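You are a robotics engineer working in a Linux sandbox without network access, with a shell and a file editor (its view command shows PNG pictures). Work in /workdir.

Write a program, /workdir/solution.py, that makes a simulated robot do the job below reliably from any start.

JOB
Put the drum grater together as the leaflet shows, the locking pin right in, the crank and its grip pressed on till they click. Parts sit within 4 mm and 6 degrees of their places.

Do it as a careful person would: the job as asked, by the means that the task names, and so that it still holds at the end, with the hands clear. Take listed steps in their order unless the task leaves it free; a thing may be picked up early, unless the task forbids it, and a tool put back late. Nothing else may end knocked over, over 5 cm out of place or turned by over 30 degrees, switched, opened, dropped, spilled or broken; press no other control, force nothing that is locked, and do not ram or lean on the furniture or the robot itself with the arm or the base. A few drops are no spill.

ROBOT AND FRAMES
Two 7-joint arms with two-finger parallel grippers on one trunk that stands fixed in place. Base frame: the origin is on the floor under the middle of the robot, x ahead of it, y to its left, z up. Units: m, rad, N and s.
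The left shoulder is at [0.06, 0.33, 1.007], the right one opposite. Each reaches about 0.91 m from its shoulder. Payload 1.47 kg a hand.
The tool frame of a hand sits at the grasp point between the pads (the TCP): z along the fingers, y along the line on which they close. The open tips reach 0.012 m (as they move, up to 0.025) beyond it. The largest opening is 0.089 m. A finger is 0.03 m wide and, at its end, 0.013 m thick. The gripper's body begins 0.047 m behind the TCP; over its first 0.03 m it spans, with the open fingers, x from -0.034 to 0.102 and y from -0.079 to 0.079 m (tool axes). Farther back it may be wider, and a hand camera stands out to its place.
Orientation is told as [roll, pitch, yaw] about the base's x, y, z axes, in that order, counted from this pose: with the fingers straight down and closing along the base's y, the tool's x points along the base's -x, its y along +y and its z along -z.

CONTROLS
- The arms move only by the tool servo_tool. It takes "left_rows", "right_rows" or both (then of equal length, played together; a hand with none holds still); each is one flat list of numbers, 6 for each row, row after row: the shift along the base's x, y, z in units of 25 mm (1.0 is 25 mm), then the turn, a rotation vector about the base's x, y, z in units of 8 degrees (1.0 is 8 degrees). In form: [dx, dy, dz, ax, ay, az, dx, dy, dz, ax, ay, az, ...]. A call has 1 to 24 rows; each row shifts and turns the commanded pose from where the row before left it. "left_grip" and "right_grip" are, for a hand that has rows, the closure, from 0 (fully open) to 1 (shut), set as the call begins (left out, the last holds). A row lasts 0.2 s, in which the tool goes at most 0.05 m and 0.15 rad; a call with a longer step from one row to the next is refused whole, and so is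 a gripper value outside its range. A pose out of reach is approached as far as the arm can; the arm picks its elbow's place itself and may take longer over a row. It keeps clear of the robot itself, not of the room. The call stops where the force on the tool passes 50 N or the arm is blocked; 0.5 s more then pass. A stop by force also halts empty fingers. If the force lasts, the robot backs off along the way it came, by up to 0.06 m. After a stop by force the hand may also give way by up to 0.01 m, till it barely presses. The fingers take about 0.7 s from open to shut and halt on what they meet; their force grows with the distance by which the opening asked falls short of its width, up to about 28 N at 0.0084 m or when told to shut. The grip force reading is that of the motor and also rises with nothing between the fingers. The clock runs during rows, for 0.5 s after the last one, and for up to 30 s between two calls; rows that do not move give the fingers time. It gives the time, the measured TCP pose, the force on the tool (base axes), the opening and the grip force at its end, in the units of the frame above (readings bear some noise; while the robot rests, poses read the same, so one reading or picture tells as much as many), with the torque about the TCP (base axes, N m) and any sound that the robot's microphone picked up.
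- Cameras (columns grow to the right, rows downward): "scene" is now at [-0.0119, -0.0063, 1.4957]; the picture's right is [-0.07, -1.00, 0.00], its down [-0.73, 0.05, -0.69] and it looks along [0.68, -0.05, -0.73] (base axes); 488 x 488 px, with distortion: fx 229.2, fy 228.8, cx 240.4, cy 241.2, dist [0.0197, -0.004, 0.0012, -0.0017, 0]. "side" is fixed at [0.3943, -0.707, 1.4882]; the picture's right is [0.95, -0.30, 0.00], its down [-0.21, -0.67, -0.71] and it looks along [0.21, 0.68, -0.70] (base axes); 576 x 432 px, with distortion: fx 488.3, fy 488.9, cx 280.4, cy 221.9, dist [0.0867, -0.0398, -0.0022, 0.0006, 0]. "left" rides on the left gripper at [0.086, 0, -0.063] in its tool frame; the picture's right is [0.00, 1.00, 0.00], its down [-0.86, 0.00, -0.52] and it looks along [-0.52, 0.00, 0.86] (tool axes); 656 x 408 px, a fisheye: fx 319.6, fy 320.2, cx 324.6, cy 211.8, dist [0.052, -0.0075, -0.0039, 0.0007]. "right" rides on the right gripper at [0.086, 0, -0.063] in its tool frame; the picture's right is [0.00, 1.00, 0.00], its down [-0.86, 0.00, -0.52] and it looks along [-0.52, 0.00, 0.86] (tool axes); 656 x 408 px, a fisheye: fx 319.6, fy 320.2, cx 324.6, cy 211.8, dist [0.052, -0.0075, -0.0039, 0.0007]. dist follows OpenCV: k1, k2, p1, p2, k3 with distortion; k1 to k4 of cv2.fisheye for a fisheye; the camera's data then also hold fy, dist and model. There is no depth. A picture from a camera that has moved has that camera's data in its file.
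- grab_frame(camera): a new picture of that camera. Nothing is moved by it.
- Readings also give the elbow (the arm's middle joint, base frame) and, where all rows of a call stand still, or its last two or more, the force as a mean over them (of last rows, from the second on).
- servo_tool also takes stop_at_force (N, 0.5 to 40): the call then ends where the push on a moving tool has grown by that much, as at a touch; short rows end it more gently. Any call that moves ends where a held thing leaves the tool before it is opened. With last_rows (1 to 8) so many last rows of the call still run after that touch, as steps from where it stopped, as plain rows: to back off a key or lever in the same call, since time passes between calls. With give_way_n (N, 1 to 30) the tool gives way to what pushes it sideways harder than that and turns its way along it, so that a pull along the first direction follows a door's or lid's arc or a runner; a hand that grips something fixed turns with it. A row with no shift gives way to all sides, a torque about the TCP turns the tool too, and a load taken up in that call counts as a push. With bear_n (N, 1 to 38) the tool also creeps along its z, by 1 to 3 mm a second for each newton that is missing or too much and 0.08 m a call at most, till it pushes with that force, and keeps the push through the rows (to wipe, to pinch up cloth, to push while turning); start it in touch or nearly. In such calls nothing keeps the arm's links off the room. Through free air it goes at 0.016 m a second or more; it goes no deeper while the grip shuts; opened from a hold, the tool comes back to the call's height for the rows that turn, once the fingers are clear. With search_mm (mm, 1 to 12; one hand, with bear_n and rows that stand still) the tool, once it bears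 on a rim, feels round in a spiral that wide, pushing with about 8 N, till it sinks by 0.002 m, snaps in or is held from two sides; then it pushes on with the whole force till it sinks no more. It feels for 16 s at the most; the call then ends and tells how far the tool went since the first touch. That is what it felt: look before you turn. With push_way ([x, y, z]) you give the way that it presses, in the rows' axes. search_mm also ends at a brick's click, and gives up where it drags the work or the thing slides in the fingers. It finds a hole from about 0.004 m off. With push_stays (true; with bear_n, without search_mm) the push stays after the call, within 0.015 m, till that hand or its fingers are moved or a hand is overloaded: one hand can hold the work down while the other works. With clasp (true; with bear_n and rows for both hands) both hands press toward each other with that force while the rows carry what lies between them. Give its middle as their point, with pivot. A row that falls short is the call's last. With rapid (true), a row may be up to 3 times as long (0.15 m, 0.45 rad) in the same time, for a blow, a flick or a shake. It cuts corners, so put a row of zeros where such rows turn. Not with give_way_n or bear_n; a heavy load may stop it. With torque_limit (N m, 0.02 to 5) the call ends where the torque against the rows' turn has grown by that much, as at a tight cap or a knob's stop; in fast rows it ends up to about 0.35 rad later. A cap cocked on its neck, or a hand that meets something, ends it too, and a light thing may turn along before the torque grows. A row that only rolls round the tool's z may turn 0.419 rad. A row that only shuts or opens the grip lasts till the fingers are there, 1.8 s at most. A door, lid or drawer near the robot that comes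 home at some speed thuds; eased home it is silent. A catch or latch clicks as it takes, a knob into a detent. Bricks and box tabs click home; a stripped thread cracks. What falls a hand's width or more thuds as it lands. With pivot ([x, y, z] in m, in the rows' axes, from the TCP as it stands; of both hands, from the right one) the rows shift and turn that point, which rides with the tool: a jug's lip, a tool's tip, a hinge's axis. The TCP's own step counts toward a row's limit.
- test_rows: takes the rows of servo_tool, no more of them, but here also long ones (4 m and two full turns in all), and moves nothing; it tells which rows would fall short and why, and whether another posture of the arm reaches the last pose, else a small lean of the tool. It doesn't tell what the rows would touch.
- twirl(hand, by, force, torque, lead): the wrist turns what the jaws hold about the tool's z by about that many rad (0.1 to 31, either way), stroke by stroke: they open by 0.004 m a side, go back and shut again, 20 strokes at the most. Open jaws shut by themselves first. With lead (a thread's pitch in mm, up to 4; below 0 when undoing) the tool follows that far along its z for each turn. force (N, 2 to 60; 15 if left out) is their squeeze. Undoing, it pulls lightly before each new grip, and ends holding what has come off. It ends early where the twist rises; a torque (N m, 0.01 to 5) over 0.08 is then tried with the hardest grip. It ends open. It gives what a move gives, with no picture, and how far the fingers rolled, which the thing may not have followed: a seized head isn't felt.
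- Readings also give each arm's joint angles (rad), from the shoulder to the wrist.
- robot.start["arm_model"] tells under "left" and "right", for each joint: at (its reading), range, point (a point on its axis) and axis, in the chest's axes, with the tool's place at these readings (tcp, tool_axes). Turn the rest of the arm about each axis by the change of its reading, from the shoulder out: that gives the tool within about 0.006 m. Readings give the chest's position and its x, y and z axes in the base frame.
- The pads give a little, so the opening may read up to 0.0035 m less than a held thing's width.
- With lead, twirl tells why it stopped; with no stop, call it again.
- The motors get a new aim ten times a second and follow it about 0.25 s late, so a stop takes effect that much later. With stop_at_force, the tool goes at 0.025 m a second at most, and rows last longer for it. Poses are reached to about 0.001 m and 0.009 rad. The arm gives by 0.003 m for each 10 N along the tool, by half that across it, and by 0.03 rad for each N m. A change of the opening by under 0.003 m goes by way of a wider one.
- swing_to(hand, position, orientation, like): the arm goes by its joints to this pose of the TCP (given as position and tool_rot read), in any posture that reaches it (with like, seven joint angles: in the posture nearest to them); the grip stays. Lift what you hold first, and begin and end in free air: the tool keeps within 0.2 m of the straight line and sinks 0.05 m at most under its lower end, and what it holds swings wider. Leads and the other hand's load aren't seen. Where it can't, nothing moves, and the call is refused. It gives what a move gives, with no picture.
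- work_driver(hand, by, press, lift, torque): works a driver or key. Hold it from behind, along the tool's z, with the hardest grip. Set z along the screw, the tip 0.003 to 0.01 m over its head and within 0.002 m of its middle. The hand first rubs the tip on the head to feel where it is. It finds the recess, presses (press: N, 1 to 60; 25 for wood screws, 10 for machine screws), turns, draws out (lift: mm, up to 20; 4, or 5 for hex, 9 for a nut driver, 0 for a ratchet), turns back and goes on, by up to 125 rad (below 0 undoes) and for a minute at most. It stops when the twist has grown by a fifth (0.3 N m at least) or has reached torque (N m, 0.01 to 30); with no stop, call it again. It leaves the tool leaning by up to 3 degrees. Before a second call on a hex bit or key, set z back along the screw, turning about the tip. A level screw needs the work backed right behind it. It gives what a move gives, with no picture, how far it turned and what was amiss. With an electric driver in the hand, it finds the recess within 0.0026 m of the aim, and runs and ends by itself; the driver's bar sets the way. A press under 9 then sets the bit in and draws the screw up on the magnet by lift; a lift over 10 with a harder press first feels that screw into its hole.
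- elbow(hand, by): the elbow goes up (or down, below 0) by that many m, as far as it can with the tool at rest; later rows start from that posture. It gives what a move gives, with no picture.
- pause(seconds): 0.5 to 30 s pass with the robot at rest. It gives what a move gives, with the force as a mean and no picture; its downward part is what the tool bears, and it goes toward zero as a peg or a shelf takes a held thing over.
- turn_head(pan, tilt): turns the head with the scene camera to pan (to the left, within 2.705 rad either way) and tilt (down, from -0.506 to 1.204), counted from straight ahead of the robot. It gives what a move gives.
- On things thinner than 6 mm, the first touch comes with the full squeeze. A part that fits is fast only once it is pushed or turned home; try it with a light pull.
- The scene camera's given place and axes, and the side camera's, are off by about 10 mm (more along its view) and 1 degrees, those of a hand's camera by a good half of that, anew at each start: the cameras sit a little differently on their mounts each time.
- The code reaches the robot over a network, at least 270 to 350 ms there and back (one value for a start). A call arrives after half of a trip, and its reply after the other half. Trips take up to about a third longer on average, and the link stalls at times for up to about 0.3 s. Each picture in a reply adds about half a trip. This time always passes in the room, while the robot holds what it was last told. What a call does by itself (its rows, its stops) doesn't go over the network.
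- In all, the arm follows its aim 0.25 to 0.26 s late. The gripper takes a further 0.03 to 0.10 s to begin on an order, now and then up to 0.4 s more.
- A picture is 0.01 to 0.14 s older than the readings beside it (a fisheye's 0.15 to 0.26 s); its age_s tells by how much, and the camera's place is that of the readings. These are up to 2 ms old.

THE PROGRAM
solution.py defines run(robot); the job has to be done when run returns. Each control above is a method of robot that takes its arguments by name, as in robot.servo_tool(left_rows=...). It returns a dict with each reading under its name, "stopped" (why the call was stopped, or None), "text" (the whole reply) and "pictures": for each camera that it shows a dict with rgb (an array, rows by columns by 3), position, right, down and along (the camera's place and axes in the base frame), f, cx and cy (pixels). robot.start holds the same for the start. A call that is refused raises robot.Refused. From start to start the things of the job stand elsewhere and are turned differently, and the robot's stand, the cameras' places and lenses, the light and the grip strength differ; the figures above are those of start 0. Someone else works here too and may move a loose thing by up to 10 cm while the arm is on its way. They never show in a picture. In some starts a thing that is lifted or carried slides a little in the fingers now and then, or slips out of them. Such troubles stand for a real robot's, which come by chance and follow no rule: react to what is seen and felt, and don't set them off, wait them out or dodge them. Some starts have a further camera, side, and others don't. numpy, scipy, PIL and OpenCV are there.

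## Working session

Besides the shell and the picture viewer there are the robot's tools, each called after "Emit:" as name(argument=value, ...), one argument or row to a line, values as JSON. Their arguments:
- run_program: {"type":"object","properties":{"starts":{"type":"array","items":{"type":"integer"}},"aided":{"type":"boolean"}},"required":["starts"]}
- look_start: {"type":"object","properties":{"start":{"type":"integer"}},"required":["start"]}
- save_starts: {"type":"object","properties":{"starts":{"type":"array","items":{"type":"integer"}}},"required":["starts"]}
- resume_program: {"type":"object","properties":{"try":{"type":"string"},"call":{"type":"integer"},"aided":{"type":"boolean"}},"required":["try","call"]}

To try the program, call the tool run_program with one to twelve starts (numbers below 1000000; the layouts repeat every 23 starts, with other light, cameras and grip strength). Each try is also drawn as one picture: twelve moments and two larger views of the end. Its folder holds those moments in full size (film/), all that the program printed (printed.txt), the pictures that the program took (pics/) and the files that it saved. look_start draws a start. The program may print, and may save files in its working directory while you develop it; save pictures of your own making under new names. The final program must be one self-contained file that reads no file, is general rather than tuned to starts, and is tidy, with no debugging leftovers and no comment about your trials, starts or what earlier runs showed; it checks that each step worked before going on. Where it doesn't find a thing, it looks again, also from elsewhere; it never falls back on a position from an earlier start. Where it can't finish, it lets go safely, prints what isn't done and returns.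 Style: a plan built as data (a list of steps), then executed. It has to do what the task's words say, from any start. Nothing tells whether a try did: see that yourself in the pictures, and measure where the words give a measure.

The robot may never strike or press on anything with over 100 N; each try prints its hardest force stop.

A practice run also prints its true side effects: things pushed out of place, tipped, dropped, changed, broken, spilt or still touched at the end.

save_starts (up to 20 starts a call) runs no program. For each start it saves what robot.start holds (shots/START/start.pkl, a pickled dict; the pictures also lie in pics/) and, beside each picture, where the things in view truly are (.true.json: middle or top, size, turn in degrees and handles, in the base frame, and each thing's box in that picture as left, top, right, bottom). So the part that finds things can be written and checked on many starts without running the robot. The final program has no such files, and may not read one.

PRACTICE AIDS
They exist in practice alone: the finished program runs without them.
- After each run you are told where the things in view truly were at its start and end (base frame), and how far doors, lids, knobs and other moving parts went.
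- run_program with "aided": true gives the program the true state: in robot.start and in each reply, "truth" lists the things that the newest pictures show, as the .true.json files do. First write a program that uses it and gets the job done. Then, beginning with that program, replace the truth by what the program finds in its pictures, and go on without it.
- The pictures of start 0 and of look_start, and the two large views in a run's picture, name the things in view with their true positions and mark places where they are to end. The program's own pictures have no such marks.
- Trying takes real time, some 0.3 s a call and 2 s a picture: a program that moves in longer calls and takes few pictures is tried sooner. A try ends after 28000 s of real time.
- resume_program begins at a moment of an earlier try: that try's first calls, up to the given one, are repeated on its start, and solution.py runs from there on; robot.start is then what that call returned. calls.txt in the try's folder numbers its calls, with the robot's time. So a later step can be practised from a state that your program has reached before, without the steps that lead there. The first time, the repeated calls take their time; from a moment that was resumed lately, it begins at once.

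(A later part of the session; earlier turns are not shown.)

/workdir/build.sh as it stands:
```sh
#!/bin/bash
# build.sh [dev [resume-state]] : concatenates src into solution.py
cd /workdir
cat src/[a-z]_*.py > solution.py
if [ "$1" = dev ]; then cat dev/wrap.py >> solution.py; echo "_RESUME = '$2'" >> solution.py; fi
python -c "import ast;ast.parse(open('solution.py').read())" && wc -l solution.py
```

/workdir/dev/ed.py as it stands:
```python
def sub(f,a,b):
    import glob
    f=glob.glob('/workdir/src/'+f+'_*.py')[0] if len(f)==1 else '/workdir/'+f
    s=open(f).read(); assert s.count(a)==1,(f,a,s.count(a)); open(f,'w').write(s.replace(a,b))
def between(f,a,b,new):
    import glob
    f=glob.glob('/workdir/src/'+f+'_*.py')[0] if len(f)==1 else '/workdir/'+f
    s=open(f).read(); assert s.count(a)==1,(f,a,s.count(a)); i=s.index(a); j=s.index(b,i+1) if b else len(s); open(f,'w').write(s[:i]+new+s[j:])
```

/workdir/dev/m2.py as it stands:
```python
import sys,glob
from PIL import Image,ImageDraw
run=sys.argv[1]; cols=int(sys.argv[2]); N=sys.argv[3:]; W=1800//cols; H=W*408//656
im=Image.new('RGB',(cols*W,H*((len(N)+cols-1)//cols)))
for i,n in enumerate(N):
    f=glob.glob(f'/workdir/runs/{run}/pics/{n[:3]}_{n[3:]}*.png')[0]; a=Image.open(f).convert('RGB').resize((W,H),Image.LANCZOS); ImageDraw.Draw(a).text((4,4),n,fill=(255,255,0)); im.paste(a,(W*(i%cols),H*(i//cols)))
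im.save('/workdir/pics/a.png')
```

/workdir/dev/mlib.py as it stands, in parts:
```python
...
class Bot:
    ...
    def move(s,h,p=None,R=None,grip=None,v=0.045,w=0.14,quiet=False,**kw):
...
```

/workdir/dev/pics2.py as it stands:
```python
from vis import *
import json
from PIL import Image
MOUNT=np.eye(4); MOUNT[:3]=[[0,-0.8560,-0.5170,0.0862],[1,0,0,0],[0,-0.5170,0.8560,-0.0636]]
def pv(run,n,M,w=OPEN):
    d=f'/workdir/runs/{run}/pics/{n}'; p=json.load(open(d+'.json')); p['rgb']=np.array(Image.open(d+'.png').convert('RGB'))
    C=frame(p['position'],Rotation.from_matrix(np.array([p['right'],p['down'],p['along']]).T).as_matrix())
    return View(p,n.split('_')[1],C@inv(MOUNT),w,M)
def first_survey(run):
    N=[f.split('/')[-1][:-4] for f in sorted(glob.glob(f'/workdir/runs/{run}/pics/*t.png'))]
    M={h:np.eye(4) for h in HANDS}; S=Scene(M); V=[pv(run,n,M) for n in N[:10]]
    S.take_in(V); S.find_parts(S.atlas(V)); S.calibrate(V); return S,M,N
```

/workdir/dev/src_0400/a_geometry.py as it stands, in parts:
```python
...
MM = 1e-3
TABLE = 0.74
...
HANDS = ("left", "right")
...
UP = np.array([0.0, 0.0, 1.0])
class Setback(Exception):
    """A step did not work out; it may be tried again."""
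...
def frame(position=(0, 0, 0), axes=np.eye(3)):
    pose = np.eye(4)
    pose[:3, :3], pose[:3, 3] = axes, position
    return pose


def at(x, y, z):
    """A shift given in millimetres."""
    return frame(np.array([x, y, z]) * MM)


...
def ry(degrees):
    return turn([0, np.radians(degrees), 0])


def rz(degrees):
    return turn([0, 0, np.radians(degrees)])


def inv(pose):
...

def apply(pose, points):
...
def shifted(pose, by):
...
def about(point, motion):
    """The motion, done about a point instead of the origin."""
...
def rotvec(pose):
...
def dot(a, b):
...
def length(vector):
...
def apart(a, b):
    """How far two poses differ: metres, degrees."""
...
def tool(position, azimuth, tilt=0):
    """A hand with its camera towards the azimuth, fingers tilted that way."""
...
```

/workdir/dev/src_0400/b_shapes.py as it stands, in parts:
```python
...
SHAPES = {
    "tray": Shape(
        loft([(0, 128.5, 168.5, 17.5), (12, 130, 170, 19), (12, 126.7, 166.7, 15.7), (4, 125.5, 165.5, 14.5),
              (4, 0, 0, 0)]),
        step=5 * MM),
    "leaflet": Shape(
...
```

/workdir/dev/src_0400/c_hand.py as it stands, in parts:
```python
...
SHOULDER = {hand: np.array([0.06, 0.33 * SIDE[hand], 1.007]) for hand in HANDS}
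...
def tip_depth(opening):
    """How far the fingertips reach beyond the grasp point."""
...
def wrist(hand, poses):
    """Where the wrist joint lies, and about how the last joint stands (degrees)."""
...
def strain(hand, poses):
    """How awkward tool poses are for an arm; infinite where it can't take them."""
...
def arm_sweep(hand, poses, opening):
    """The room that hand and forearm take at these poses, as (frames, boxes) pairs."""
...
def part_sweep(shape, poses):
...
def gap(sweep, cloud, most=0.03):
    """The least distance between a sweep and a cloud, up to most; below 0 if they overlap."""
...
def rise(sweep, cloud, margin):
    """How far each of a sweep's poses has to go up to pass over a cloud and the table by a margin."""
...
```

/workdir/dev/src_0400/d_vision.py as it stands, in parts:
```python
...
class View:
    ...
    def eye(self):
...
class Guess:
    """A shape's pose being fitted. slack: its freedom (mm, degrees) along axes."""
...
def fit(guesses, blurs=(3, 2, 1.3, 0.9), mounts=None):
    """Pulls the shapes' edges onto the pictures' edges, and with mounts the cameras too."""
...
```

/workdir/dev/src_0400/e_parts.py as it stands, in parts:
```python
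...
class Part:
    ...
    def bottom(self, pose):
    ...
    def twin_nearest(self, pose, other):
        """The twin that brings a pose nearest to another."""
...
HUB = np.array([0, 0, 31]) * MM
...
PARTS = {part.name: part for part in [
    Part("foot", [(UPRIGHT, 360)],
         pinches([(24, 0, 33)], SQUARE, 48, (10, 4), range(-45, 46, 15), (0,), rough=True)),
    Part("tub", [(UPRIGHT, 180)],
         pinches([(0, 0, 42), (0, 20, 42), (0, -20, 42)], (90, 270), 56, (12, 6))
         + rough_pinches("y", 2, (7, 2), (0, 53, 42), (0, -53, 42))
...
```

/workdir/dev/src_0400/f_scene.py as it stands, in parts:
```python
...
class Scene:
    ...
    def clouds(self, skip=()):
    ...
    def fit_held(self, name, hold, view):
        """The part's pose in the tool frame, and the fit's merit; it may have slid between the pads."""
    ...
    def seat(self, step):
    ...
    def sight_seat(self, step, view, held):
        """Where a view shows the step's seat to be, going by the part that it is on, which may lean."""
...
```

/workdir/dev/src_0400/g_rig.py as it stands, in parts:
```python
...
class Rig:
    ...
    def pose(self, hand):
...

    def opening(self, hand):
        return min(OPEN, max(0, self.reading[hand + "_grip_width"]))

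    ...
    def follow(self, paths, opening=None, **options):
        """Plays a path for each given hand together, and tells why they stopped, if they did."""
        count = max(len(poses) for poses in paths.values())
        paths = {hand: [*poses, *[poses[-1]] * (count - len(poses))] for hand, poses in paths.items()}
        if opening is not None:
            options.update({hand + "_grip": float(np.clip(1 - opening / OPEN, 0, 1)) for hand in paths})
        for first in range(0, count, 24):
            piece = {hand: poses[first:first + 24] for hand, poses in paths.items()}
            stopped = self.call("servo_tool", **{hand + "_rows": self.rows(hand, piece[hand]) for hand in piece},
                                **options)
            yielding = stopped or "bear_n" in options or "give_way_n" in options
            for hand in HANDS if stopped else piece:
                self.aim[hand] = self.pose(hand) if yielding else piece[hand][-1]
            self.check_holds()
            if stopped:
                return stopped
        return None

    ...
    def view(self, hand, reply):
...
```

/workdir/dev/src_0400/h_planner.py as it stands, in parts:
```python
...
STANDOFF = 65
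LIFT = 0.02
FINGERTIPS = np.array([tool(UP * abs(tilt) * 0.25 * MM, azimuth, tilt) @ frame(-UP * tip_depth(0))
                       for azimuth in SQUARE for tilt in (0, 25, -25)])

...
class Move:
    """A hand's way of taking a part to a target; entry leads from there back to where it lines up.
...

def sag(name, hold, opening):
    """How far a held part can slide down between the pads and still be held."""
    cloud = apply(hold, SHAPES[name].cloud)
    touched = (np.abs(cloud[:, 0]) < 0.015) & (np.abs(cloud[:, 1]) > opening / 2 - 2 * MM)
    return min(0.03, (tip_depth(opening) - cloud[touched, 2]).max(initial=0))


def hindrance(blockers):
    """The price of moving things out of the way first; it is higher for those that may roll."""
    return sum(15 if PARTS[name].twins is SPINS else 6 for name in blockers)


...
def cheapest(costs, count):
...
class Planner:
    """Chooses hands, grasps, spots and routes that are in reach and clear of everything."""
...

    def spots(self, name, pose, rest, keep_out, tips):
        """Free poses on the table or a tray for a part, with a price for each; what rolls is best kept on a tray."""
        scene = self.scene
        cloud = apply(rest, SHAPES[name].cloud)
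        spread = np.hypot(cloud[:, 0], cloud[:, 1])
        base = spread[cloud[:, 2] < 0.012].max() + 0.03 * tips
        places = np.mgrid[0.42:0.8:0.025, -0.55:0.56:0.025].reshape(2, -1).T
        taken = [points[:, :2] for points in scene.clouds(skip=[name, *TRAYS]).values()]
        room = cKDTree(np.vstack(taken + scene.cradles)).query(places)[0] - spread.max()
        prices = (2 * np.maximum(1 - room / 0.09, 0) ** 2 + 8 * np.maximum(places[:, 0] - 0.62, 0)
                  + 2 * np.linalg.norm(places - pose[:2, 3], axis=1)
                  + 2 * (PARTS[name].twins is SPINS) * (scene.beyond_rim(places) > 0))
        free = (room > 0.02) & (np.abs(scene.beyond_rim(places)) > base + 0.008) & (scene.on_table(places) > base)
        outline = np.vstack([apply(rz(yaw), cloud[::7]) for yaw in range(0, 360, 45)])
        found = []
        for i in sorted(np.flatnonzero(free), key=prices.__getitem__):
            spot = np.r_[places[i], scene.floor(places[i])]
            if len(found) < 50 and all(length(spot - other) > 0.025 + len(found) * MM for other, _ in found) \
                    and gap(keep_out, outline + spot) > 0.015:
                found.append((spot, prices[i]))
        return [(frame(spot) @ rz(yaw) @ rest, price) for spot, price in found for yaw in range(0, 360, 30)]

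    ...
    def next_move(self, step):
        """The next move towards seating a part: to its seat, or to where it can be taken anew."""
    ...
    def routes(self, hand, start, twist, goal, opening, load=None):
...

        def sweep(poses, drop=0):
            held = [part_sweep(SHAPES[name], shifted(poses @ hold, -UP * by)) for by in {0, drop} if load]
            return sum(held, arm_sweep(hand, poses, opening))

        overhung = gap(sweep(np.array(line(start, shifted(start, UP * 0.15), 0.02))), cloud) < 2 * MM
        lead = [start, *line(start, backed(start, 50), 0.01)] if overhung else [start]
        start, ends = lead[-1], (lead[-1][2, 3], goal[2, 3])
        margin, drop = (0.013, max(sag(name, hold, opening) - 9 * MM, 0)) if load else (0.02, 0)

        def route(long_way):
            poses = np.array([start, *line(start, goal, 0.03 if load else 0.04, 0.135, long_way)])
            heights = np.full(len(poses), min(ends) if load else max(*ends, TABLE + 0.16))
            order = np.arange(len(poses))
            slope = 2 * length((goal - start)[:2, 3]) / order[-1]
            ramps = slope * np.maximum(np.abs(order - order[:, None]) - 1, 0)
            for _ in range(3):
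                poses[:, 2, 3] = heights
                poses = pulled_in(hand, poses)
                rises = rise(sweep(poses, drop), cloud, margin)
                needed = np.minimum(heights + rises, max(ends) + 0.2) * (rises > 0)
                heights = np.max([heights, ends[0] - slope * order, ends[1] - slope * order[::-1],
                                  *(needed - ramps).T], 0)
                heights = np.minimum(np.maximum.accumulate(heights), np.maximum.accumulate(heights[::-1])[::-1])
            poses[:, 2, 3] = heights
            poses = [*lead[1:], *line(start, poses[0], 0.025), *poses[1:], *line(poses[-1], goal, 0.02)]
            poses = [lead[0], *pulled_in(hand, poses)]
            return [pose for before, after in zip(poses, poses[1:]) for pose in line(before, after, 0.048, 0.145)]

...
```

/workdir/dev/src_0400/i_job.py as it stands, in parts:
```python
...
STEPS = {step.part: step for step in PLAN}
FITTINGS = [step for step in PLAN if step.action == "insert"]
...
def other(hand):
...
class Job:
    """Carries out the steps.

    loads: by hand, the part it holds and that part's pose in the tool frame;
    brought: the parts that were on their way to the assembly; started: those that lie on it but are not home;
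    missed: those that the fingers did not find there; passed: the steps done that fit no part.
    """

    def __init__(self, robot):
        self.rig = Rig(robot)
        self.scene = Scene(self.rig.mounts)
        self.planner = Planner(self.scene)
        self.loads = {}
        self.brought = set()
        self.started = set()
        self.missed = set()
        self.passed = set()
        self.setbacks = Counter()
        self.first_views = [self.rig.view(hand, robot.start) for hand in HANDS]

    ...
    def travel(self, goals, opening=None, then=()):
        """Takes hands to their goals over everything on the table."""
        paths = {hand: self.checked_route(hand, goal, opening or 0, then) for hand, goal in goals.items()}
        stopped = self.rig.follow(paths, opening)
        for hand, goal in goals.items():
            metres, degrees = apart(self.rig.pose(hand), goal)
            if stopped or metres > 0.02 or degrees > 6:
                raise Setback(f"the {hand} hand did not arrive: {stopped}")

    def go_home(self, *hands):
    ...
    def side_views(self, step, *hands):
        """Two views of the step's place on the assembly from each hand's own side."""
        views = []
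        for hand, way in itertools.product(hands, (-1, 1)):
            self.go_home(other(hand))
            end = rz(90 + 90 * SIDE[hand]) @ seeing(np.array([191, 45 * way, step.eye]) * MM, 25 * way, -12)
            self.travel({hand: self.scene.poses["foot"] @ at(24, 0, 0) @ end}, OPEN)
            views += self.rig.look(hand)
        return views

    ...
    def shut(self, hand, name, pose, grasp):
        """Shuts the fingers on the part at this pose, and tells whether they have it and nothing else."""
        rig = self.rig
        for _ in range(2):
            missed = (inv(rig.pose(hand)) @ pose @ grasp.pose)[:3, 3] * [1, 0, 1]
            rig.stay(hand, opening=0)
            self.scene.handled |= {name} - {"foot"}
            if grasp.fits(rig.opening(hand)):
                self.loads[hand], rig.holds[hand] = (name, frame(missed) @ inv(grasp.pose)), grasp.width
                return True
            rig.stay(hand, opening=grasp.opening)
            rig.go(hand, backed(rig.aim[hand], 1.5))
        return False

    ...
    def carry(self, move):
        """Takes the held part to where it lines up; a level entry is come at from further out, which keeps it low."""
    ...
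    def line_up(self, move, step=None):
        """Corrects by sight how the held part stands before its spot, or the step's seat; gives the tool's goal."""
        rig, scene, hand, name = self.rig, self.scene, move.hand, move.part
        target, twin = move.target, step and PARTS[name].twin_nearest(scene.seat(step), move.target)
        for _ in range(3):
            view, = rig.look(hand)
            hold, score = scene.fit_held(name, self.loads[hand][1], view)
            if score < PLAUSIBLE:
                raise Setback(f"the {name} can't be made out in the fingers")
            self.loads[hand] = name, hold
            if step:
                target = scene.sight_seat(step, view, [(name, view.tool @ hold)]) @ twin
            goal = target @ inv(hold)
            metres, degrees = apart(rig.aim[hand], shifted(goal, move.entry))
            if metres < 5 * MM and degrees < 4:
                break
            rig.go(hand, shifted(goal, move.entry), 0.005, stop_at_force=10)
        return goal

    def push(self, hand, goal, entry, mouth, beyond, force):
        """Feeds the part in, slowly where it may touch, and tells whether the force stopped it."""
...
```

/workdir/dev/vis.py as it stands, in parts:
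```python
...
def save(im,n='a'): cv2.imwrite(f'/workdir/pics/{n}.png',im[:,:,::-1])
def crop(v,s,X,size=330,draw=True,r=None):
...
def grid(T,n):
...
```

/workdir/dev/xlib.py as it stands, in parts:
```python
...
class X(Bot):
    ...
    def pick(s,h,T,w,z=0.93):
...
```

View /workdir/runs/043_start131/film.png

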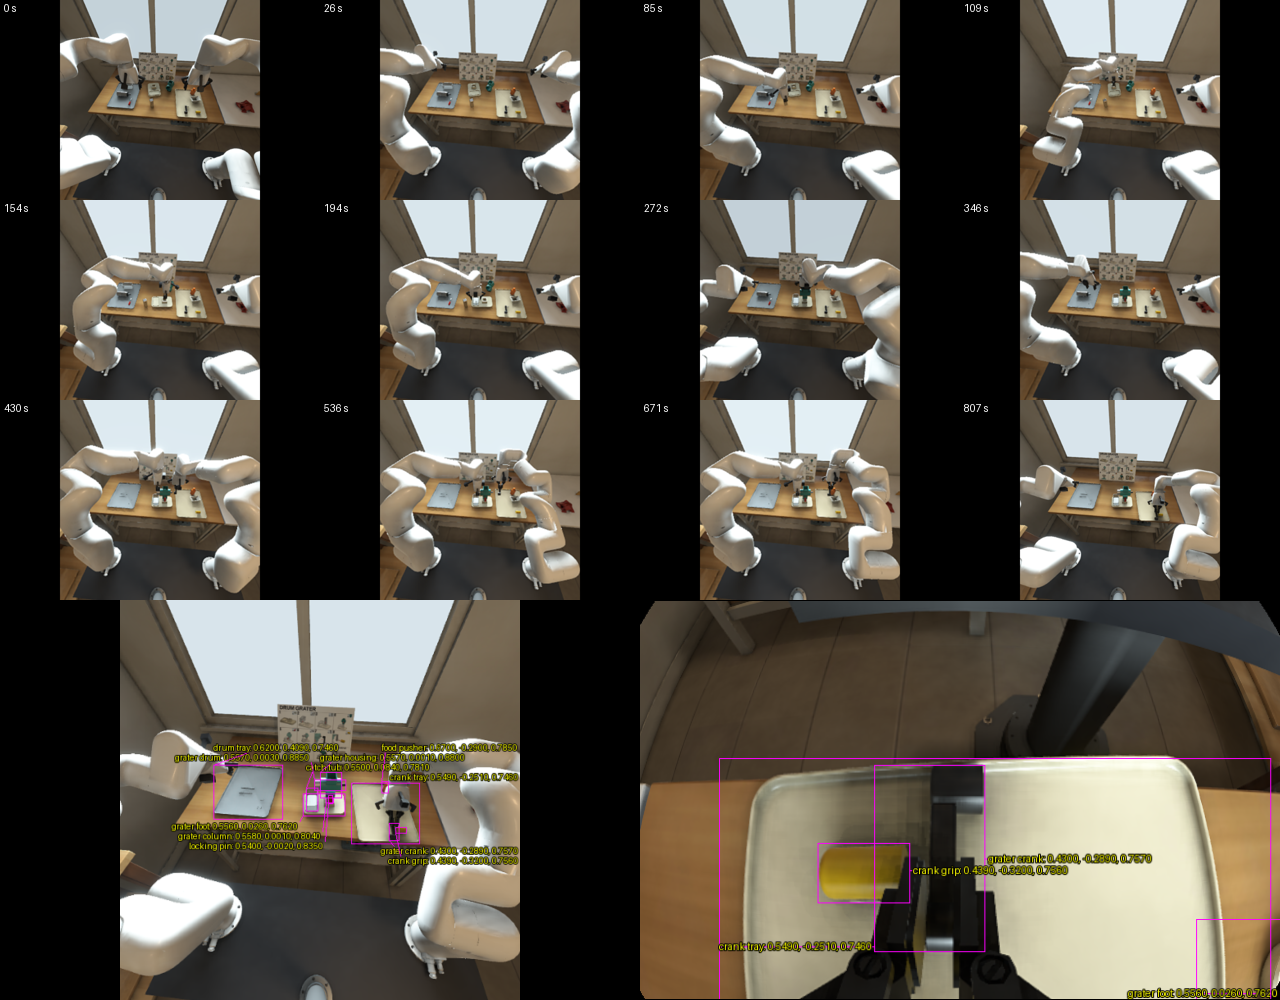

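```bash
cd /workdir && python dev/m2.py 043_start131 3 226r 229r 245r 248r 251r 287r 290r 330r 336r; cd dev; cat > t90.py <<'E'
from pics2 import *
run='043_start131'; M={h:np.eye(4) for h in HANDS}
for n in '226 229 245 248 251 287 290 294 330 333 336'.split():
    v=pv(run,n+'_right',M); T=v.tool; j,tw=wrist('right',T); sp=length(j-SHOULDER['right'])
    print(n,T[:3,3]*1e3,'z',np.round(T[:3,2],2).tolist(),'x',np.round(T[:3,0],2).tolist(),'twist %.0f span %.0f straight %.2f'%(tw,sp*1e3,dot(j-SHOULDER['right'],T[:3,2])/sp),j*1e3,'strain %.1f'%strain('right',T))
E
python t90.py
```

```text
226 [ 510.7 -198.7  836.4] z [-0.26, -0.0, -0.96] x [-0.96, -0.02, 0.26] twist -166 span 467 straight -0.43 [ 505.1 -217.9 1094.1] strain 1.1
229 [ 496.7 -199.   773. ] z [-0.26, -0.01, -0.97] x [-0.97, -0.03, 0.26] twist -167 span 445 straight -0.30 [ 489.3 -217.1 1030.7] strain 1.1
245 [603.8 -94.7 918.6] z [0.08, 0.0, -1.0] x [-0.99, -0.08, -0.08] twist -161 span 520 straight -0.22 [ 513.8 -126.  1158.8] strain 0.7
248 [614.3 -96.8 921.2] z [-0.4, -0.02, -0.91] x [-0.91, -0.06, 0.4] twist -160 span 648 straight -0.61 [ 650.1 -122.  1175.9] strain inf
251 [612.9 -96.5 920.6] z [-0.41, -0.01, -0.91] x [-0.91, -0.06, 0.41] twist -160 span 648 straight -0.61 [ 650.5 -123.  1174.9] strain inf
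287 [ 613.9 -131.   918.7] z [-0.41, -0.01, -0.91] x [-0.91, -0.06, 0.41] twist -163 span 638 straight -0.62 [ 650.6 -153.7 1173.4] strain 2.8
290 [ 612.9 -126.6  919.3] z [-0.45, -0.02, -0.89] x [-0.89, -0.06, 0.45] twist -163 span 648 straight -0.65 [ 660.1 -149.4 1172.4] strain inf
294 [ 611.9 -126.1  919.2] z [-0.45, -0.02, -0.89] x [-0.89, -0.06, 0.45] twist -163 span 648 straight -0.65 [ 660.  -148.6 1172.1] strain inf
330 [ 611.  -153.6  918.3] z [-0.45, -0.02, -0.9] x [-0.89, -0.06, 0.45] twist -165 span 638 straight -0.65 [ 656.5 -173.3 1171.9] strain 2.9
333 [ 611.3 -149.4  919. ] z [-0.48, -0.02, -0.88] x [-0.88, -0.06, 0.48] twist -165 span 648 straight -0.67 [ 666.1 -169.8 1170.7] strain inf
336 [ 610.7 -149.3  919.1] z [-0.48, -0.02, -0.88] x [-0.88, -0.06, 0.48] twist -165 span 648 straight -0.67 [ 665.8 -169.7 1170.8] strain inf
```

View /workdir/pics/a.png

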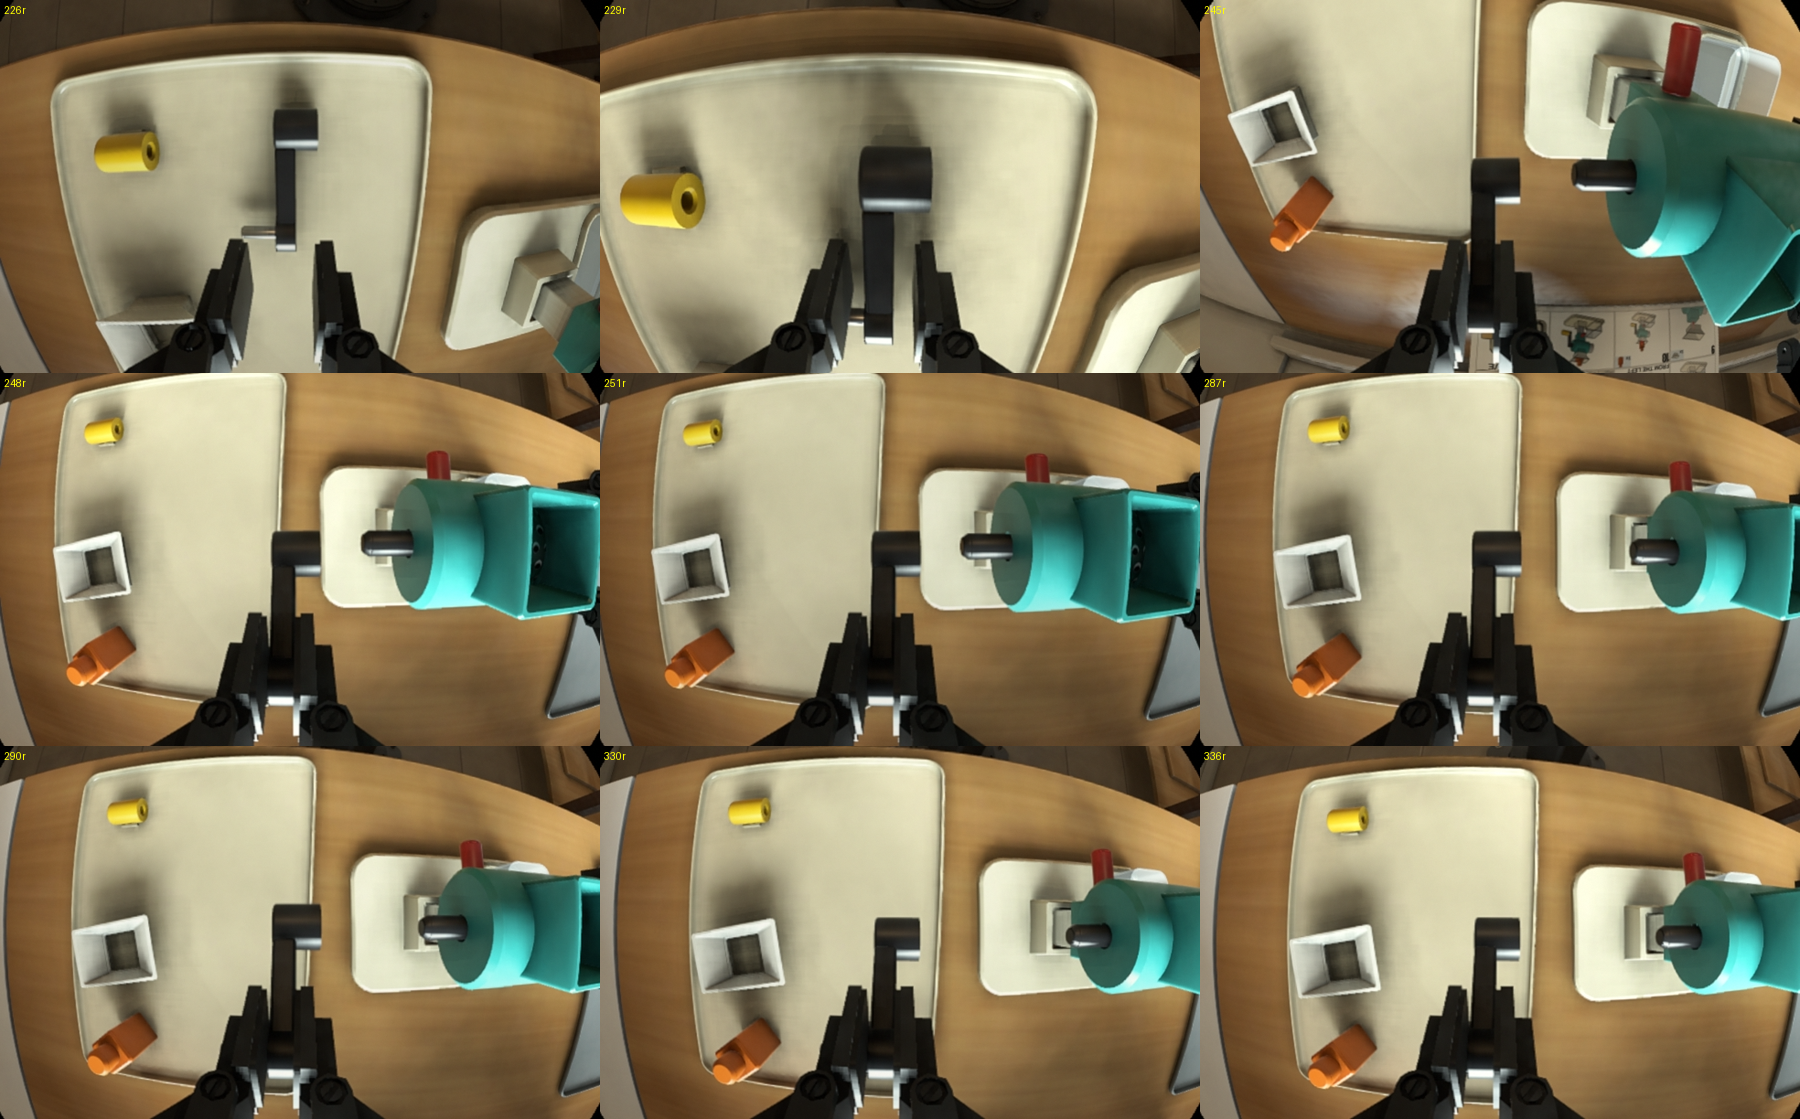

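```bash
cd /workdir/dev && python - <<'E'
from ed import *
# constant sag
between('h','def sag(name, hold, opening):','def hindrance(blockers):','')
sub('h','LIFT = 0.02\n','LIFT = 0.02\nSAG = 0.02\n')
sub('h','''        margin, drop = (0.013, max(sag(name, hold, opening) - 9 * MM, 0)) if load else (0.02, 0)
''','')
sub('h','''        def sweep(poses, drop=0):
            held = [part_sweep(SHAPES[name], shifted(poses @ hold, -UP * by)) for by in {0, drop} if load]
''','''        def sweep(poses, sags=(0,)):
            held = [part_sweep(SHAPES[name], shifted(poses @ hold, -UP * sag)) for sag in sags if load]
''')
sub('h','rises = rise(sweep(poses, drop), cloud, margin)','rises = rise(sweep(poses, (0, SAG)), cloud, 0.013 if load else 0.02)')
sub('h','''    def spots(self, name, pose, rest, keep_out, tips):''','''    def suits(self, move, hold, opening):
        """Whether the hand has the reach and the room to finish a move with the part held like this."""
        goal = move.target @ inv(hold)
        poses = np.array([goal, shifted(goal, move.entry)])
        cloud = np.vstack([*self.scene.clouds(skip=[move.part]).values()])
        return strain(move.hand, poses).max() < np.inf and gap(arm_sweep(move.hand, poses, opening), cloud) > -2 * MM

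    def adapted(self, move, hold, opening):
        """The target for a part that has turned in the fingers; one that can spin in its seat is spun to suit."""
        twins = np.array(PARTS[move.part].twins if move.final else [np.eye(4)])
        spins = np.degrees(np.linalg.norm(rotvec(twins), axis=1))
        costs = np.where(spins < 55, strain(move.hand, move.target @ twins @ inv(hold)) + spins / 10, np.inf)
        for target in move.target @ twins[cheapest(costs, len(costs))]:
            if self.suits(replace(move, target=target), hold, opening):
                return target
        raise Setback(f"the {move.part} has turned too far in the fingers")

    def spots(self, name, pose, rest, keep_out, tips):''')
sub('i','''        target, twin = move.target, step and PARTS[name].twin_nearest(scene.seat(step), move.target)
        for _ in range(3):''','''        for _ in range(3):''')
sub('i','''            if step:
                target = scene.sight_seat(step, view, [(name, view.tool @ hold)]) @ twin
            goal = target @ inv(hold)
''','''            if apart(hold, inv(move.grasp.pose))[1] > 10:
                move.target = self.planner.adapted(move, hold, view.opening)
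            goal = move.target @ inv(hold)
            if step:
                twin = PARTS[name].twin_nearest(scene.seat(step), move.target)
                goal = scene.sight_seat(step, view, [(name, view.tool @ hold)]) @ twin @ inv(hold)
''')
sub('i','''                self.loads[hand], rig.holds[hand] = (name, frame(missed) @ inv(grasp.pose)), grasp.width
''','''                self.loads[hand], rig.holds[hand] = (name, frame(missed) @ inv(grasp.pose)), grasp.width
                self.picks[hand] = rig.pose(hand)
''')
sub('i','''        self.loads = {}
''','''        self.loads = {}
        self.picks = {}
''')
sub('i','''    loads: by hand, the part it holds and that part's pose in the tool frame;
''','''    loads: by hand, the part it holds and that part's pose in the tool frame; picks: where the hand took it;
''')
sub('i','''            self.go_home(other(hand))
            self.carry(move)
            self.push(hand, move.target @ inv(hold), move.entry, 0, 10, 4)
''','''            if not self.planner.suits(move, hold, rig.opening(hand)):
                askew = self.picks[hand] @ hold
                move.target = shifted(askew, UP * max(PARTS[name].bottom(move.target) - PARTS[name].bottom(askew), 0))
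            self.go_home(other(hand))
            self.carry(move)
            self.push(hand, move.target @ inv(hold), move.entry, 0, 10, 4)
''')
sub('g','''            yielding = stopped or "bear_n" in options or "give_way_n" in options
            for hand in HANDS if stopped else piece:
                self.aim[hand] = self.pose(hand) if yielding else piece[hand][-1]
''','''            yielding = "bear_n" in options or "give_way_n" in options
            if not (stopped or yielding or all(self.stands_at(hand, piece[hand][-1]) for hand in piece)):
                stopped = "the arm fell short"
            for hand in HANDS if stopped else piece:
                self.aim[hand] = self.pose(hand) if stopped or yielding else piece[hand][-1]
''')
sub('g','''    def opening(self, hand):''','''    def stands_at(self, hand, pose):
        metres, degrees = apart(self.pose(hand), pose)
        return metres < 0.02 and degrees < 6

    def opening(self, hand):''')
sub('i','''            metres, degrees = apart(self.rig.pose(hand), goal)
            if stopped or metres > 0.02 or degrees > 6:
''','''            if stopped or not self.rig.stands_at(hand, goal):
''')
E
cat > t91.py <<'E'
from pics2 import *
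run='043_start131'; S,M,N=first_survey(run)
for st in FITTINGS[:5]: S.seats[st.part]=st.home; S.poses.pop(st.part)
S.poses['foot']=frame([.556,.026,TABLE])@rz(-85); P=Planner(S); st=STEPS['crank']; mv=P.next_move(st); pick=S.poses['crank']@mv.grasp.pose
print(mv.hand,mv.cost,(mv.target@mv.grasp.pose)[:3,2].round(2).tolist(),pick[:3,2].round(2).tolist())
v=pv(run,'245_right',M,0.011); hold,m=S.fit_held('crank',inv(mv.grasp.pose),v); print(m,apart(hold,inv(mv.grasp.pose)))
def show(hold):
    try:
        T=P.adapted(mv,hold,0.011); G=T@inv(hold); print(' spin',round(apart(T,mv.target)[1]),'tool',G[:3,3]*1e3,G[:3,2].round(2).tolist(),'strain %.1f'%strain('right',G),'span %.0f'%(1e3*length(wrist('right',G)[0]-SHOULDER['right'])),'arm up',round(-T[2,2],2),end=' ')
    except Setback as e: print(e,end=' ')
    back=Move('crank','right',None,S.poses['crank'],UP*.025); print('back',P.suits(back,hold,0.011))
show(hold)
pads=np.array([0,0,tip_depth(.011)-.012])
for a in (0,-12,-20,-30,-48,-60,12,20,30): print(a,end=''); show(about(pads,ry(a))@inv(mv.grasp.pose))
E
export OMP_NUM_THREADS=1 OPENBLAS_NUM_THREADS=1; python t91.py
```

```text
right 1.8369692108933418 [0.09, 0.01, -1.0] [-0.26, -0.01, -0.97]
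0.4717927989125883 (0.01321653227353715, np.float64(30.98470417294997))
 spin 10 tool [600.7 -62.  931.1] [-0.27, -0.02, -0.96] strain 1.6 span 621 arm up 0.5 back True
0 spin 0 tool [599.2 -60.8 917.3] [0.09, 0.01, -1.0] strain 0.7 span 529 arm up 0.34 back True
-12 spin 0 tool [601.6 -60.6 917.2] [-0.12, -0.01, -0.99] strain 0.7 span 581 arm up 0.34 back True
-20 spin 0 tool [603.2 -60.4 916.9] [-0.26, -0.02, -0.97] strain 1.4 span 616 arm up 0.34 back True
-30 spin 10 tool [599.1 -60.8 922.9] [-0.26, -0.02, -0.97] strain 1.4 span 614 arm up 0.5 back True
-48 spin 30 tool [587.7 -61.8 932.5] [-0.22, -0.02, -0.97] strain 1.0 span 598 arm up 0.77 back False
-60 spin 40 tool [581.5 -62.3 935.6] [-0.26, -0.02, -0.97] strain 1.1 span 601 arm up 0.87 back False
12 spin 0 tool [596.9 -61.  916.8] [0.29, 0.03, -0.96] strain 0.8 span 478 arm up 0.34 back True
20 spin 0 tool [595.4 -61.1 916.2] [0.42, 0.04, -0.91] strain 1.0 span 446 arm up 0.34 back True
30 spin 10 tool [598.4 -60.8 909.6] [0.42, 0.04, -0.91] strain 1.0 span 447 arm up 0.17 back True
```

```bash
cd /workdir/dev && cat >> t91.py <<'E'
T=[]
for n in ('245','248','251','287'):
    v=pv(run,n+'_right',M,0.011); 
    if n!='245': hold,m=S.fit_held('crank',hold,v)
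    print(n,round(m,2),apart(hold,inv(mv.grasp.pose)),apply(hold,HUB)*1e3); T.append(crop(v,SHAPES['crank'],v.tool@hold,450,r=110))
v=pv(run,'245_right',M,0.011)
for a in (-20,-30,-40,-50,-60):
  for z in (0,4):
    g=Guess(SHAPES['crank'],v.tool@about(pads,at(0,0,z)@ry(a))@inv(mv.grasp.pose),[v],(3,3,3,3,3,3),v.tool[:3,:3],pivot=apply(mv.grasp.pose,pads)); fit([g],(6,4,3,2,1.3,1)); h=inv(v.tool)@g.pose; print(a,z,round(g.score,2),round(g.seen),round(apart(h,inv(mv.grasp.pose))[1]),apply(h,HUB)*1e3)
save(grid(T,4))
E
export OMP_NUM_THREADS=1 OPENBLAS_NUM_THREADS=1; python t91.py | tail -14
```

```text
245 0.47 (0.01321653227353715, np.float64(30.98470417294997)) [22.8 -3.7 54.2]
248 0.8 (0.024708371594230984, np.float64(33.34326209210705)) [17.8 -4.6 66. ]
251 0.8 (0.02488494954853141, np.float64(33.69056455240921)) [17.5 -4.8 66.2]
287 0.8 (0.02495162331132037, np.float64(33.90170400700471)) [17.4 -4.5 66.4]
-20 0 0.41 61 20 [29.6 -2.1 40.1]
-20 4 0.45 64 21 [27.7 -2.4 45. ]
-30 0 0.34 58 31 [23.1 -3.1 45.7]
-30 4 0.43 61 31 [23.6 -3.5 52.3]
-40 0 0.37 50 42 [13.6 -3.8 48.8]
-40 4 0.39 57 40 [18.1 -3.9 54.9]
-50 0 0.47 38 52 [ 7.3 -3.9 50.8]
-50 4 0.5 37 53 [ 4.8 -4.6 55.2]
-60 0 0.58 36 61 [ 2.2 -4.5 53.5]
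-60 4 0.6 38 62 [ 0.6 -4.7 56.8]
```

View /workdir/pics/a.png

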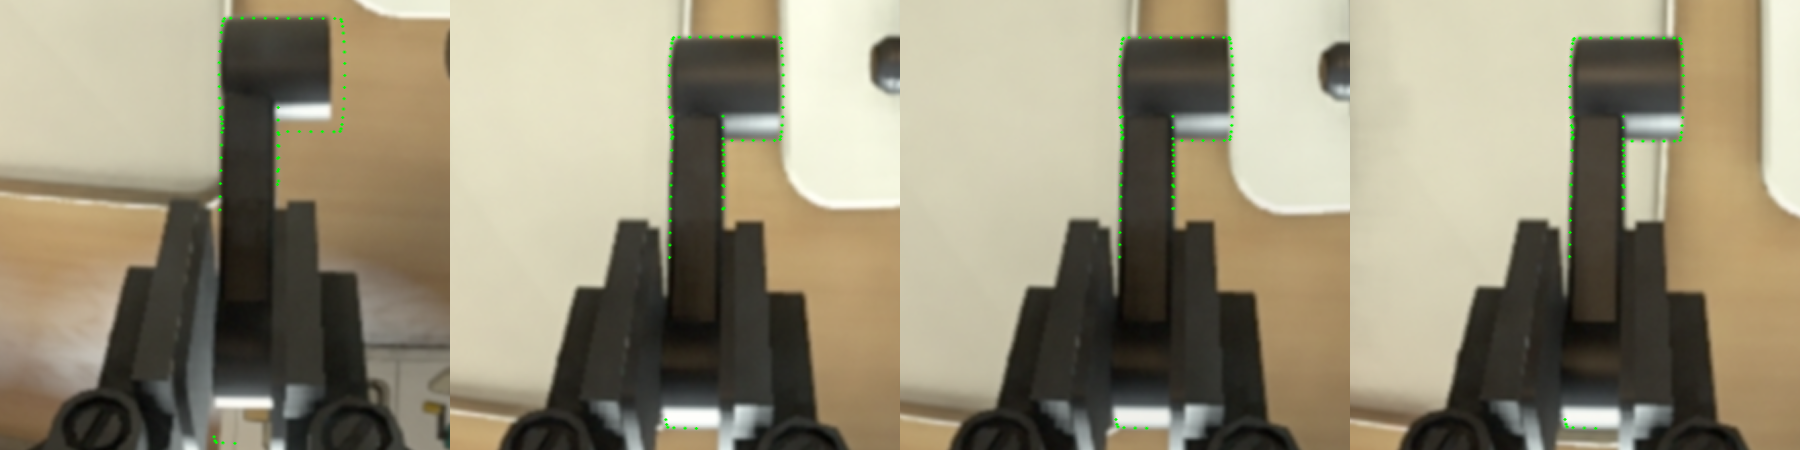

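```bash
cd /workdir/dev && python - <<'E'
s=open('t91.py').read(); s=s[:s.index("v=pv(run,'245_right',M,0.011)\nfor a")]+"show(hold)\n"; open('t91.py','w').write(s)
E
export OMP_NUM_THREADS=1 OPENBLAS_NUM_THREADS=1; (python t91.py | tail -1 & sed -i '$d' t88.py; sed -i '$d' t88.py; python t88.py | tail -22; wait); cd ..; ./build.sh && awk 'length>120{print FILENAME": "FNR}' solution.py; python -c "import solution" && cp solution.py dev/solution_0445.py; cp -r src dev/src_0445
```

```text
left True [ 0.   2.7 90.9] [-0.  -0.3 -1. ]
tool [570.1 321.8 834.2] [ 0.3  0.1 -1. ] col [573.2 323.7 744. ] [-1.2  3.4 90.2]
[573.7 324.4  33. ] 102
[575.9 294.1  33. ] 101
[578.8 264.5  48.8] 100
[581.6 235.1  48.8] 99
[584.5 205.6  48.8] 97
[587.3 176.2  48.8] 96
[590.1 146.7  48.8] 95
[593.  117.3  49. ] 94
[594.4 102.7  74. ] 94
[595.8  87.9  99. ] 93
[598.7  58.4  99. ] 92
[601.6  29.   99. ] 91
[604.4  -0.5  99. ] 90
[607.3 -29.9  99. ] 89
[610.2 -59.4  99. ] 88
[610.1 -58.3  79.5] 88
[610.1 -58.   60. ] 88
pin [517.6 208.3 744. ] [597.6 224.6 759.6]
drum [609.8 230.7 744. ] [657.6 366.  790.8]
tub [558.1  -6.6 756. ] [667.9  52.6 806. ]
 spin 20 tool [591.4 -62.4 948.2] [-0.15, -0.01, -0.99] strain 0.8 span 588 arm up 0.64 back True
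2349 solution.py
```

Emit:
run_program(
  starts=[131,135,136,137,138],
)

```text
start 131: the program ran to its end; ended at 964 s after 489 calls; force stops 0; side effects: none; picture: runs/044_start131/film.png
truly, at the start (base frame, m): grater foot middle [0.717, 0.124, 0.762], turned 12.0 degrees; catch tub middle [0.724, 0.412, 0.769], turned -175.0 degrees; grater column middle [0.501, 0.118, 0.788], turned -63.0 degrees; grater housing middle [0.729, -0.045, 0.8], turned -24.0 degrees; locking pin middle [0.527, 0.334, 0.752], turned -90.0 degrees; grater drum middle [0.605, 0.414, 0.767], turned 89.0 degrees; feed hopper middle [0.606, -0.293, 0.761], turned 102.0 degrees; food pusher middle [0.695, -0.283, 0.785], turned -50.0 degrees; grater crank middle [0.483, -0.205, 0.756], turned 2.0 degrees; crank grip middle [0.465, -0.303, 0.756], turned 92.0 degrees; crank tray middle [0.579, -0.239, 0.746], turned -88.0 degrees; drum tray middle [0.62, 0.408, 0.746], turned -90.0 degrees
truly, at the end (base frame, m): grater foot middle [0.557, 0.033, 0.762], turned -86.0 degrees; catch tub middle [0.552, 0.09, 0.781], turned 93.0 degrees; grater column middle [0.559, 0.008, 0.804], turned -86.0 degrees; grater housing middle [0.559, 0.009, 0.88], turned -86.0 degrees; locking pin middle [0.543, 0.006, 0.835], turned -86.0 degrees; grater drum middle [0.559, 0.01, 0.885], turned -176.0 degrees; feed hopper middle [0.559, 0.008, 0.944], turned -86.0 degrees; food pusher middle [0.559, 0.007, 0.949], turned 4.0 degrees; grater crank middle [0.563, -0.061, 0.854], turned -171.0 degrees; crank grip middle [0.563, -0.081, 0.823], turned -176.0 degrees; drum tray middle [0.62, 0.408, 0.746], turned -90.0 degrees; crank tray middle [0.577, -0.239,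 0.746], turned -88.0 degrees; red napkin middle [0.566, -0.746, 0.762]
Setback with the housing: the part slipped in the right hand
The grater is put together.

start 135: the program ran to its end; ended at 834 s after 395 calls; force stops 0; side effects: none; picture: runs/044_start135/film.png
truly, at the start (base frame, m): grater foot middle [0.646, 0.032, 0.762], turned 110.0 degrees; catch tub middle [0.783, 0.295, 0.769], turned -12.0 degrees; grater column middle [0.565, 0.305, 0.792], turned 15.0 degrees; grater housing middle [0.79, -0.194, 0.804], turned -133.0 degrees; locking pin middle [0.573, 0.249, 0.752], turned -79.0 degrees; grater drum middle [0.633, 0.343, 0.767], turned 82.0 degrees; feed hopper middle [0.643, -0.435, 0.757], turned 86.0 degrees; food pusher middle [0.742, -0.316, 0.785], turned 150.0 degrees; grater crank middle [0.56, -0.235, 0.756], turned -1.0 degrees; crank grip middle [0.537, -0.332, 0.756], turned 97.0 degrees; drum tray middle [0.648, 0.34, 0.746], turned -79.0 degrees; crank tray middle [0.653, -0.274, 0.746], turned -91.0 degrees
truly, at the end (base frame, m): grater foot middle [0.541, 0.037, 0.762], turned -94.0 degrees; catch tub middle [0.546, 0.094, 0.781], turned -95.0 degrees; grater column middle [0.539, 0.012, 0.804], turned -94.0 degrees; grater housing middle [0.54, 0.013, 0.88], turned -94.0 degrees; locking pin middle [0.523, 0.014, 0.835], turned -94.0 degrees; grater drum middle [0.54, 0.015, 0.885], turned 176.0 degrees; feed hopper middle [0.539, 0.012, 0.944], turned 86.0 degrees; food pusher middle [0.538, 0.011, 0.949], turned 176.0 degrees; grater crank middle [0.535, -0.056, 0.854], turned -171.0 degrees; crank grip middle [0.533, -0.077, 0.823], turned 177.0 degrees; drum tray middle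 [0.649, 0.34, 0.746], turned -79.0 degrees; crank tray middle [0.652, -0.274, 0.746], turned -91.0 degrees
The grater is put together.

start 136: the program ran to its end; ended at 802 s after 376 calls; force stops 0; side effects: none; picture: runs/044_start136/film.png
truly, at the start (base frame, m): grater foot middle [0.543, -0.004, 0.762], turned 119.0 degrees; catch tub middle [0.704, 0.339, 0.769], turned 153.0 degrees; grater column middle [0.474, 0.308, 0.792], turned -145.0 degrees; grater housing middle [0.705, 0.0, 0.8], turned 79.0 degrees; locking pin middle [0.511, 0.229, 0.752], turned -98.0 degrees; grater drum middle [0.599, 0.298, 0.767], turned 46.0 degrees; feed hopper middle [0.647, -0.353, 0.761], turned -134.0 degrees; food pusher middle [0.549, -0.433, 0.785], turned 127.0 degrees; grater crank middle [0.494, -0.304, 0.756], turned 6.0 degrees; crank grip middle [0.484, -0.402, 0.756], turned 94.0 degrees; drum tray middle [0.613, 0.29, 0.746], turned -98.0 degrees; crank tray middle [0.592, -0.331, 0.746], turned -84.0 degrees
truly, at the end (base frame, m): grater foot middle [0.538, -0.005, 0.762], turned -96.0 degrees; catch tub middle [0.544, 0.053, 0.781], turned 84.0 degrees; grater column middle [0.535, -0.029, 0.804], turned -96.0 degrees; grater housing middle [0.535, -0.029, 0.88], turned -96.0 degrees; locking pin middle [0.519, -0.028, 0.835], turned -96.0 degrees; grater drum middle [0.536, -0.027, 0.885], turned 174.0 degrees; feed hopper middle [0.535, -0.029, 0.944], turned -96.0 degrees; food pusher middle [0.534, -0.029, 0.949], turned 174.0 degrees; grater crank middle [0.527, -0.098, 0.854], turned -173.0 degrees; crank grip middle [0.525, -0.118, 0.823], turned -7.0 degrees; crank tray middle [0.592, -0.331, 0.746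], turned -84.0 degrees; drum tray middle [0.614, 0.291, 0.746], turned -98.0 degrees
The grater is put together.

start 137: the program ran to its end; ended at 862 s after 398 calls; force stops 0; side effects: none; picture: runs/044_start137/film.png
truly, at the start (base frame, m): grater foot middle [0.768, -0.069, 0.762], turned 21.0 degrees; catch tub middle [0.744, 0.24, 0.769], turned 57.0 degrees; grater column middle [0.578, -0.015, 0.788], turned -162.0 degrees; grater housing middle [0.517, -0.153, 0.8], turned 10.0 degrees; locking pin middle [0.57, 0.106, 0.752], turned -88.0 degrees; grater drum middle [0.644, 0.19, 0.767], turned 90.0 degrees; feed hopper middle [0.722, -0.231, 0.757], turned 174.0 degrees; food pusher middle [0.678, -0.485, 0.785], turned -79.0 degrees; grater crank middle [0.547, -0.439, 0.756], turned 11.0 degrees; crank grip middle [0.546, -0.538, 0.756], turned 100.0 degrees; drum tray middle [0.659, 0.185, 0.746], turned -88.0 degrees
truly, at the end (base frame, m): grater foot middle [0.556, -0.078, 0.762], turned -88.0 degrees; catch tub middle [0.554, -0.02, 0.781], turned 92.0 degrees; grater column middle [0.557, -0.102, 0.804], turned -88.0 degrees; grater housing middle [0.557, -0.101, 0.88], turned -88.0 degrees; locking pin middle [0.541, -0.103, 0.835], turned -88.0 degrees; grater drum middle [0.557, -0.1, 0.885], turned -178.0 degrees; feed hopper middle [0.557, -0.102, 0.944], turned -88.0 degrees; food pusher middle [0.555, -0.102, 0.949], turned 2.0 degrees; grater crank middle [0.559, -0.171, 0.854], turned -165.0 degrees; crank grip middle [0.559, -0.191, 0.823], turned 1.0 degrees; crank tray middle [0.647, -0.457, 0.746], turned -79.0 degrees; drum tray middle [0.66, 0.184, 0.746], turned -88.0 degrees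; processor work bowl middle [0.1, 0.61, 0.961], turned -90.0 degrees
The grater is put together.

start 138: the program ran to its end; ended at 894 s after 432 calls; force stops 0; side effects: none; picture: runs/044_start138/film.png
truly, at the start (base frame, m): grater foot middle [0.693, -0.039, 0.762], turned 167.0 degrees; catch tub middle [0.842, 0.343, 0.769], turned 4.0 degrees; grater column middle [0.527, -0.046, 0.788], turned 9.0 degrees; grater housing middle [0.872, 0.075, 0.8], turned 72.0 degrees; locking pin middle [0.622, 0.225, 0.752], turned -85.0 degrees; grater drum middle [0.691, 0.313, 0.767], turned 96.0 degrees; feed hopper middle [0.784, -0.294, 0.761], turned -68.0 degrees; food pusher middle [0.722, -0.416, 0.785], turned -79.0 degrees; grater crank middle [0.641, -0.292, 0.756], turned -13.0 degrees; crank grip middle [0.598, -0.382, 0.756], turned 76.0 degrees; crank tray middle [0.724, -0.35, 0.746], turned -103.0 degrees
truly, at the end (base frame, m): grater foot middle [0.626, 0.014, 0.762], turned -93.0 degrees; catch tub middle [0.63, 0.071, 0.781], turned -93.0 degrees; grater column middle [0.625, -0.01, 0.804], turned 87.0 degrees; grater housing middle [0.625, -0.01, 0.88], turned -93.0 degrees; locking pin middle [0.609, -0.009, 0.835], turned -93.0 degrees; grater drum middle [0.625, -0.008, 0.885], turned 177.0 degrees; feed hopper middle [0.625, -0.011, 0.944], turned 87.0 degrees; food pusher middle [0.624, -0.012, 0.949], turned -3.0 degrees; grater crank middle [0.622, -0.079, 0.854], turned -37.0 degrees; crank grip middle [0.621, -0.099, 0.823], turned -3.0 degrees; drum tray middle [0.706, 0.309, 0.746], turned -85.0 degrees; crank tray middle [0.724, -0.35, 0.746], turned -103.0 degrees; processor work bowl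 middle [0.15, 0.71, 0.961], turned -90.0 degrees
The grater is put together.
```

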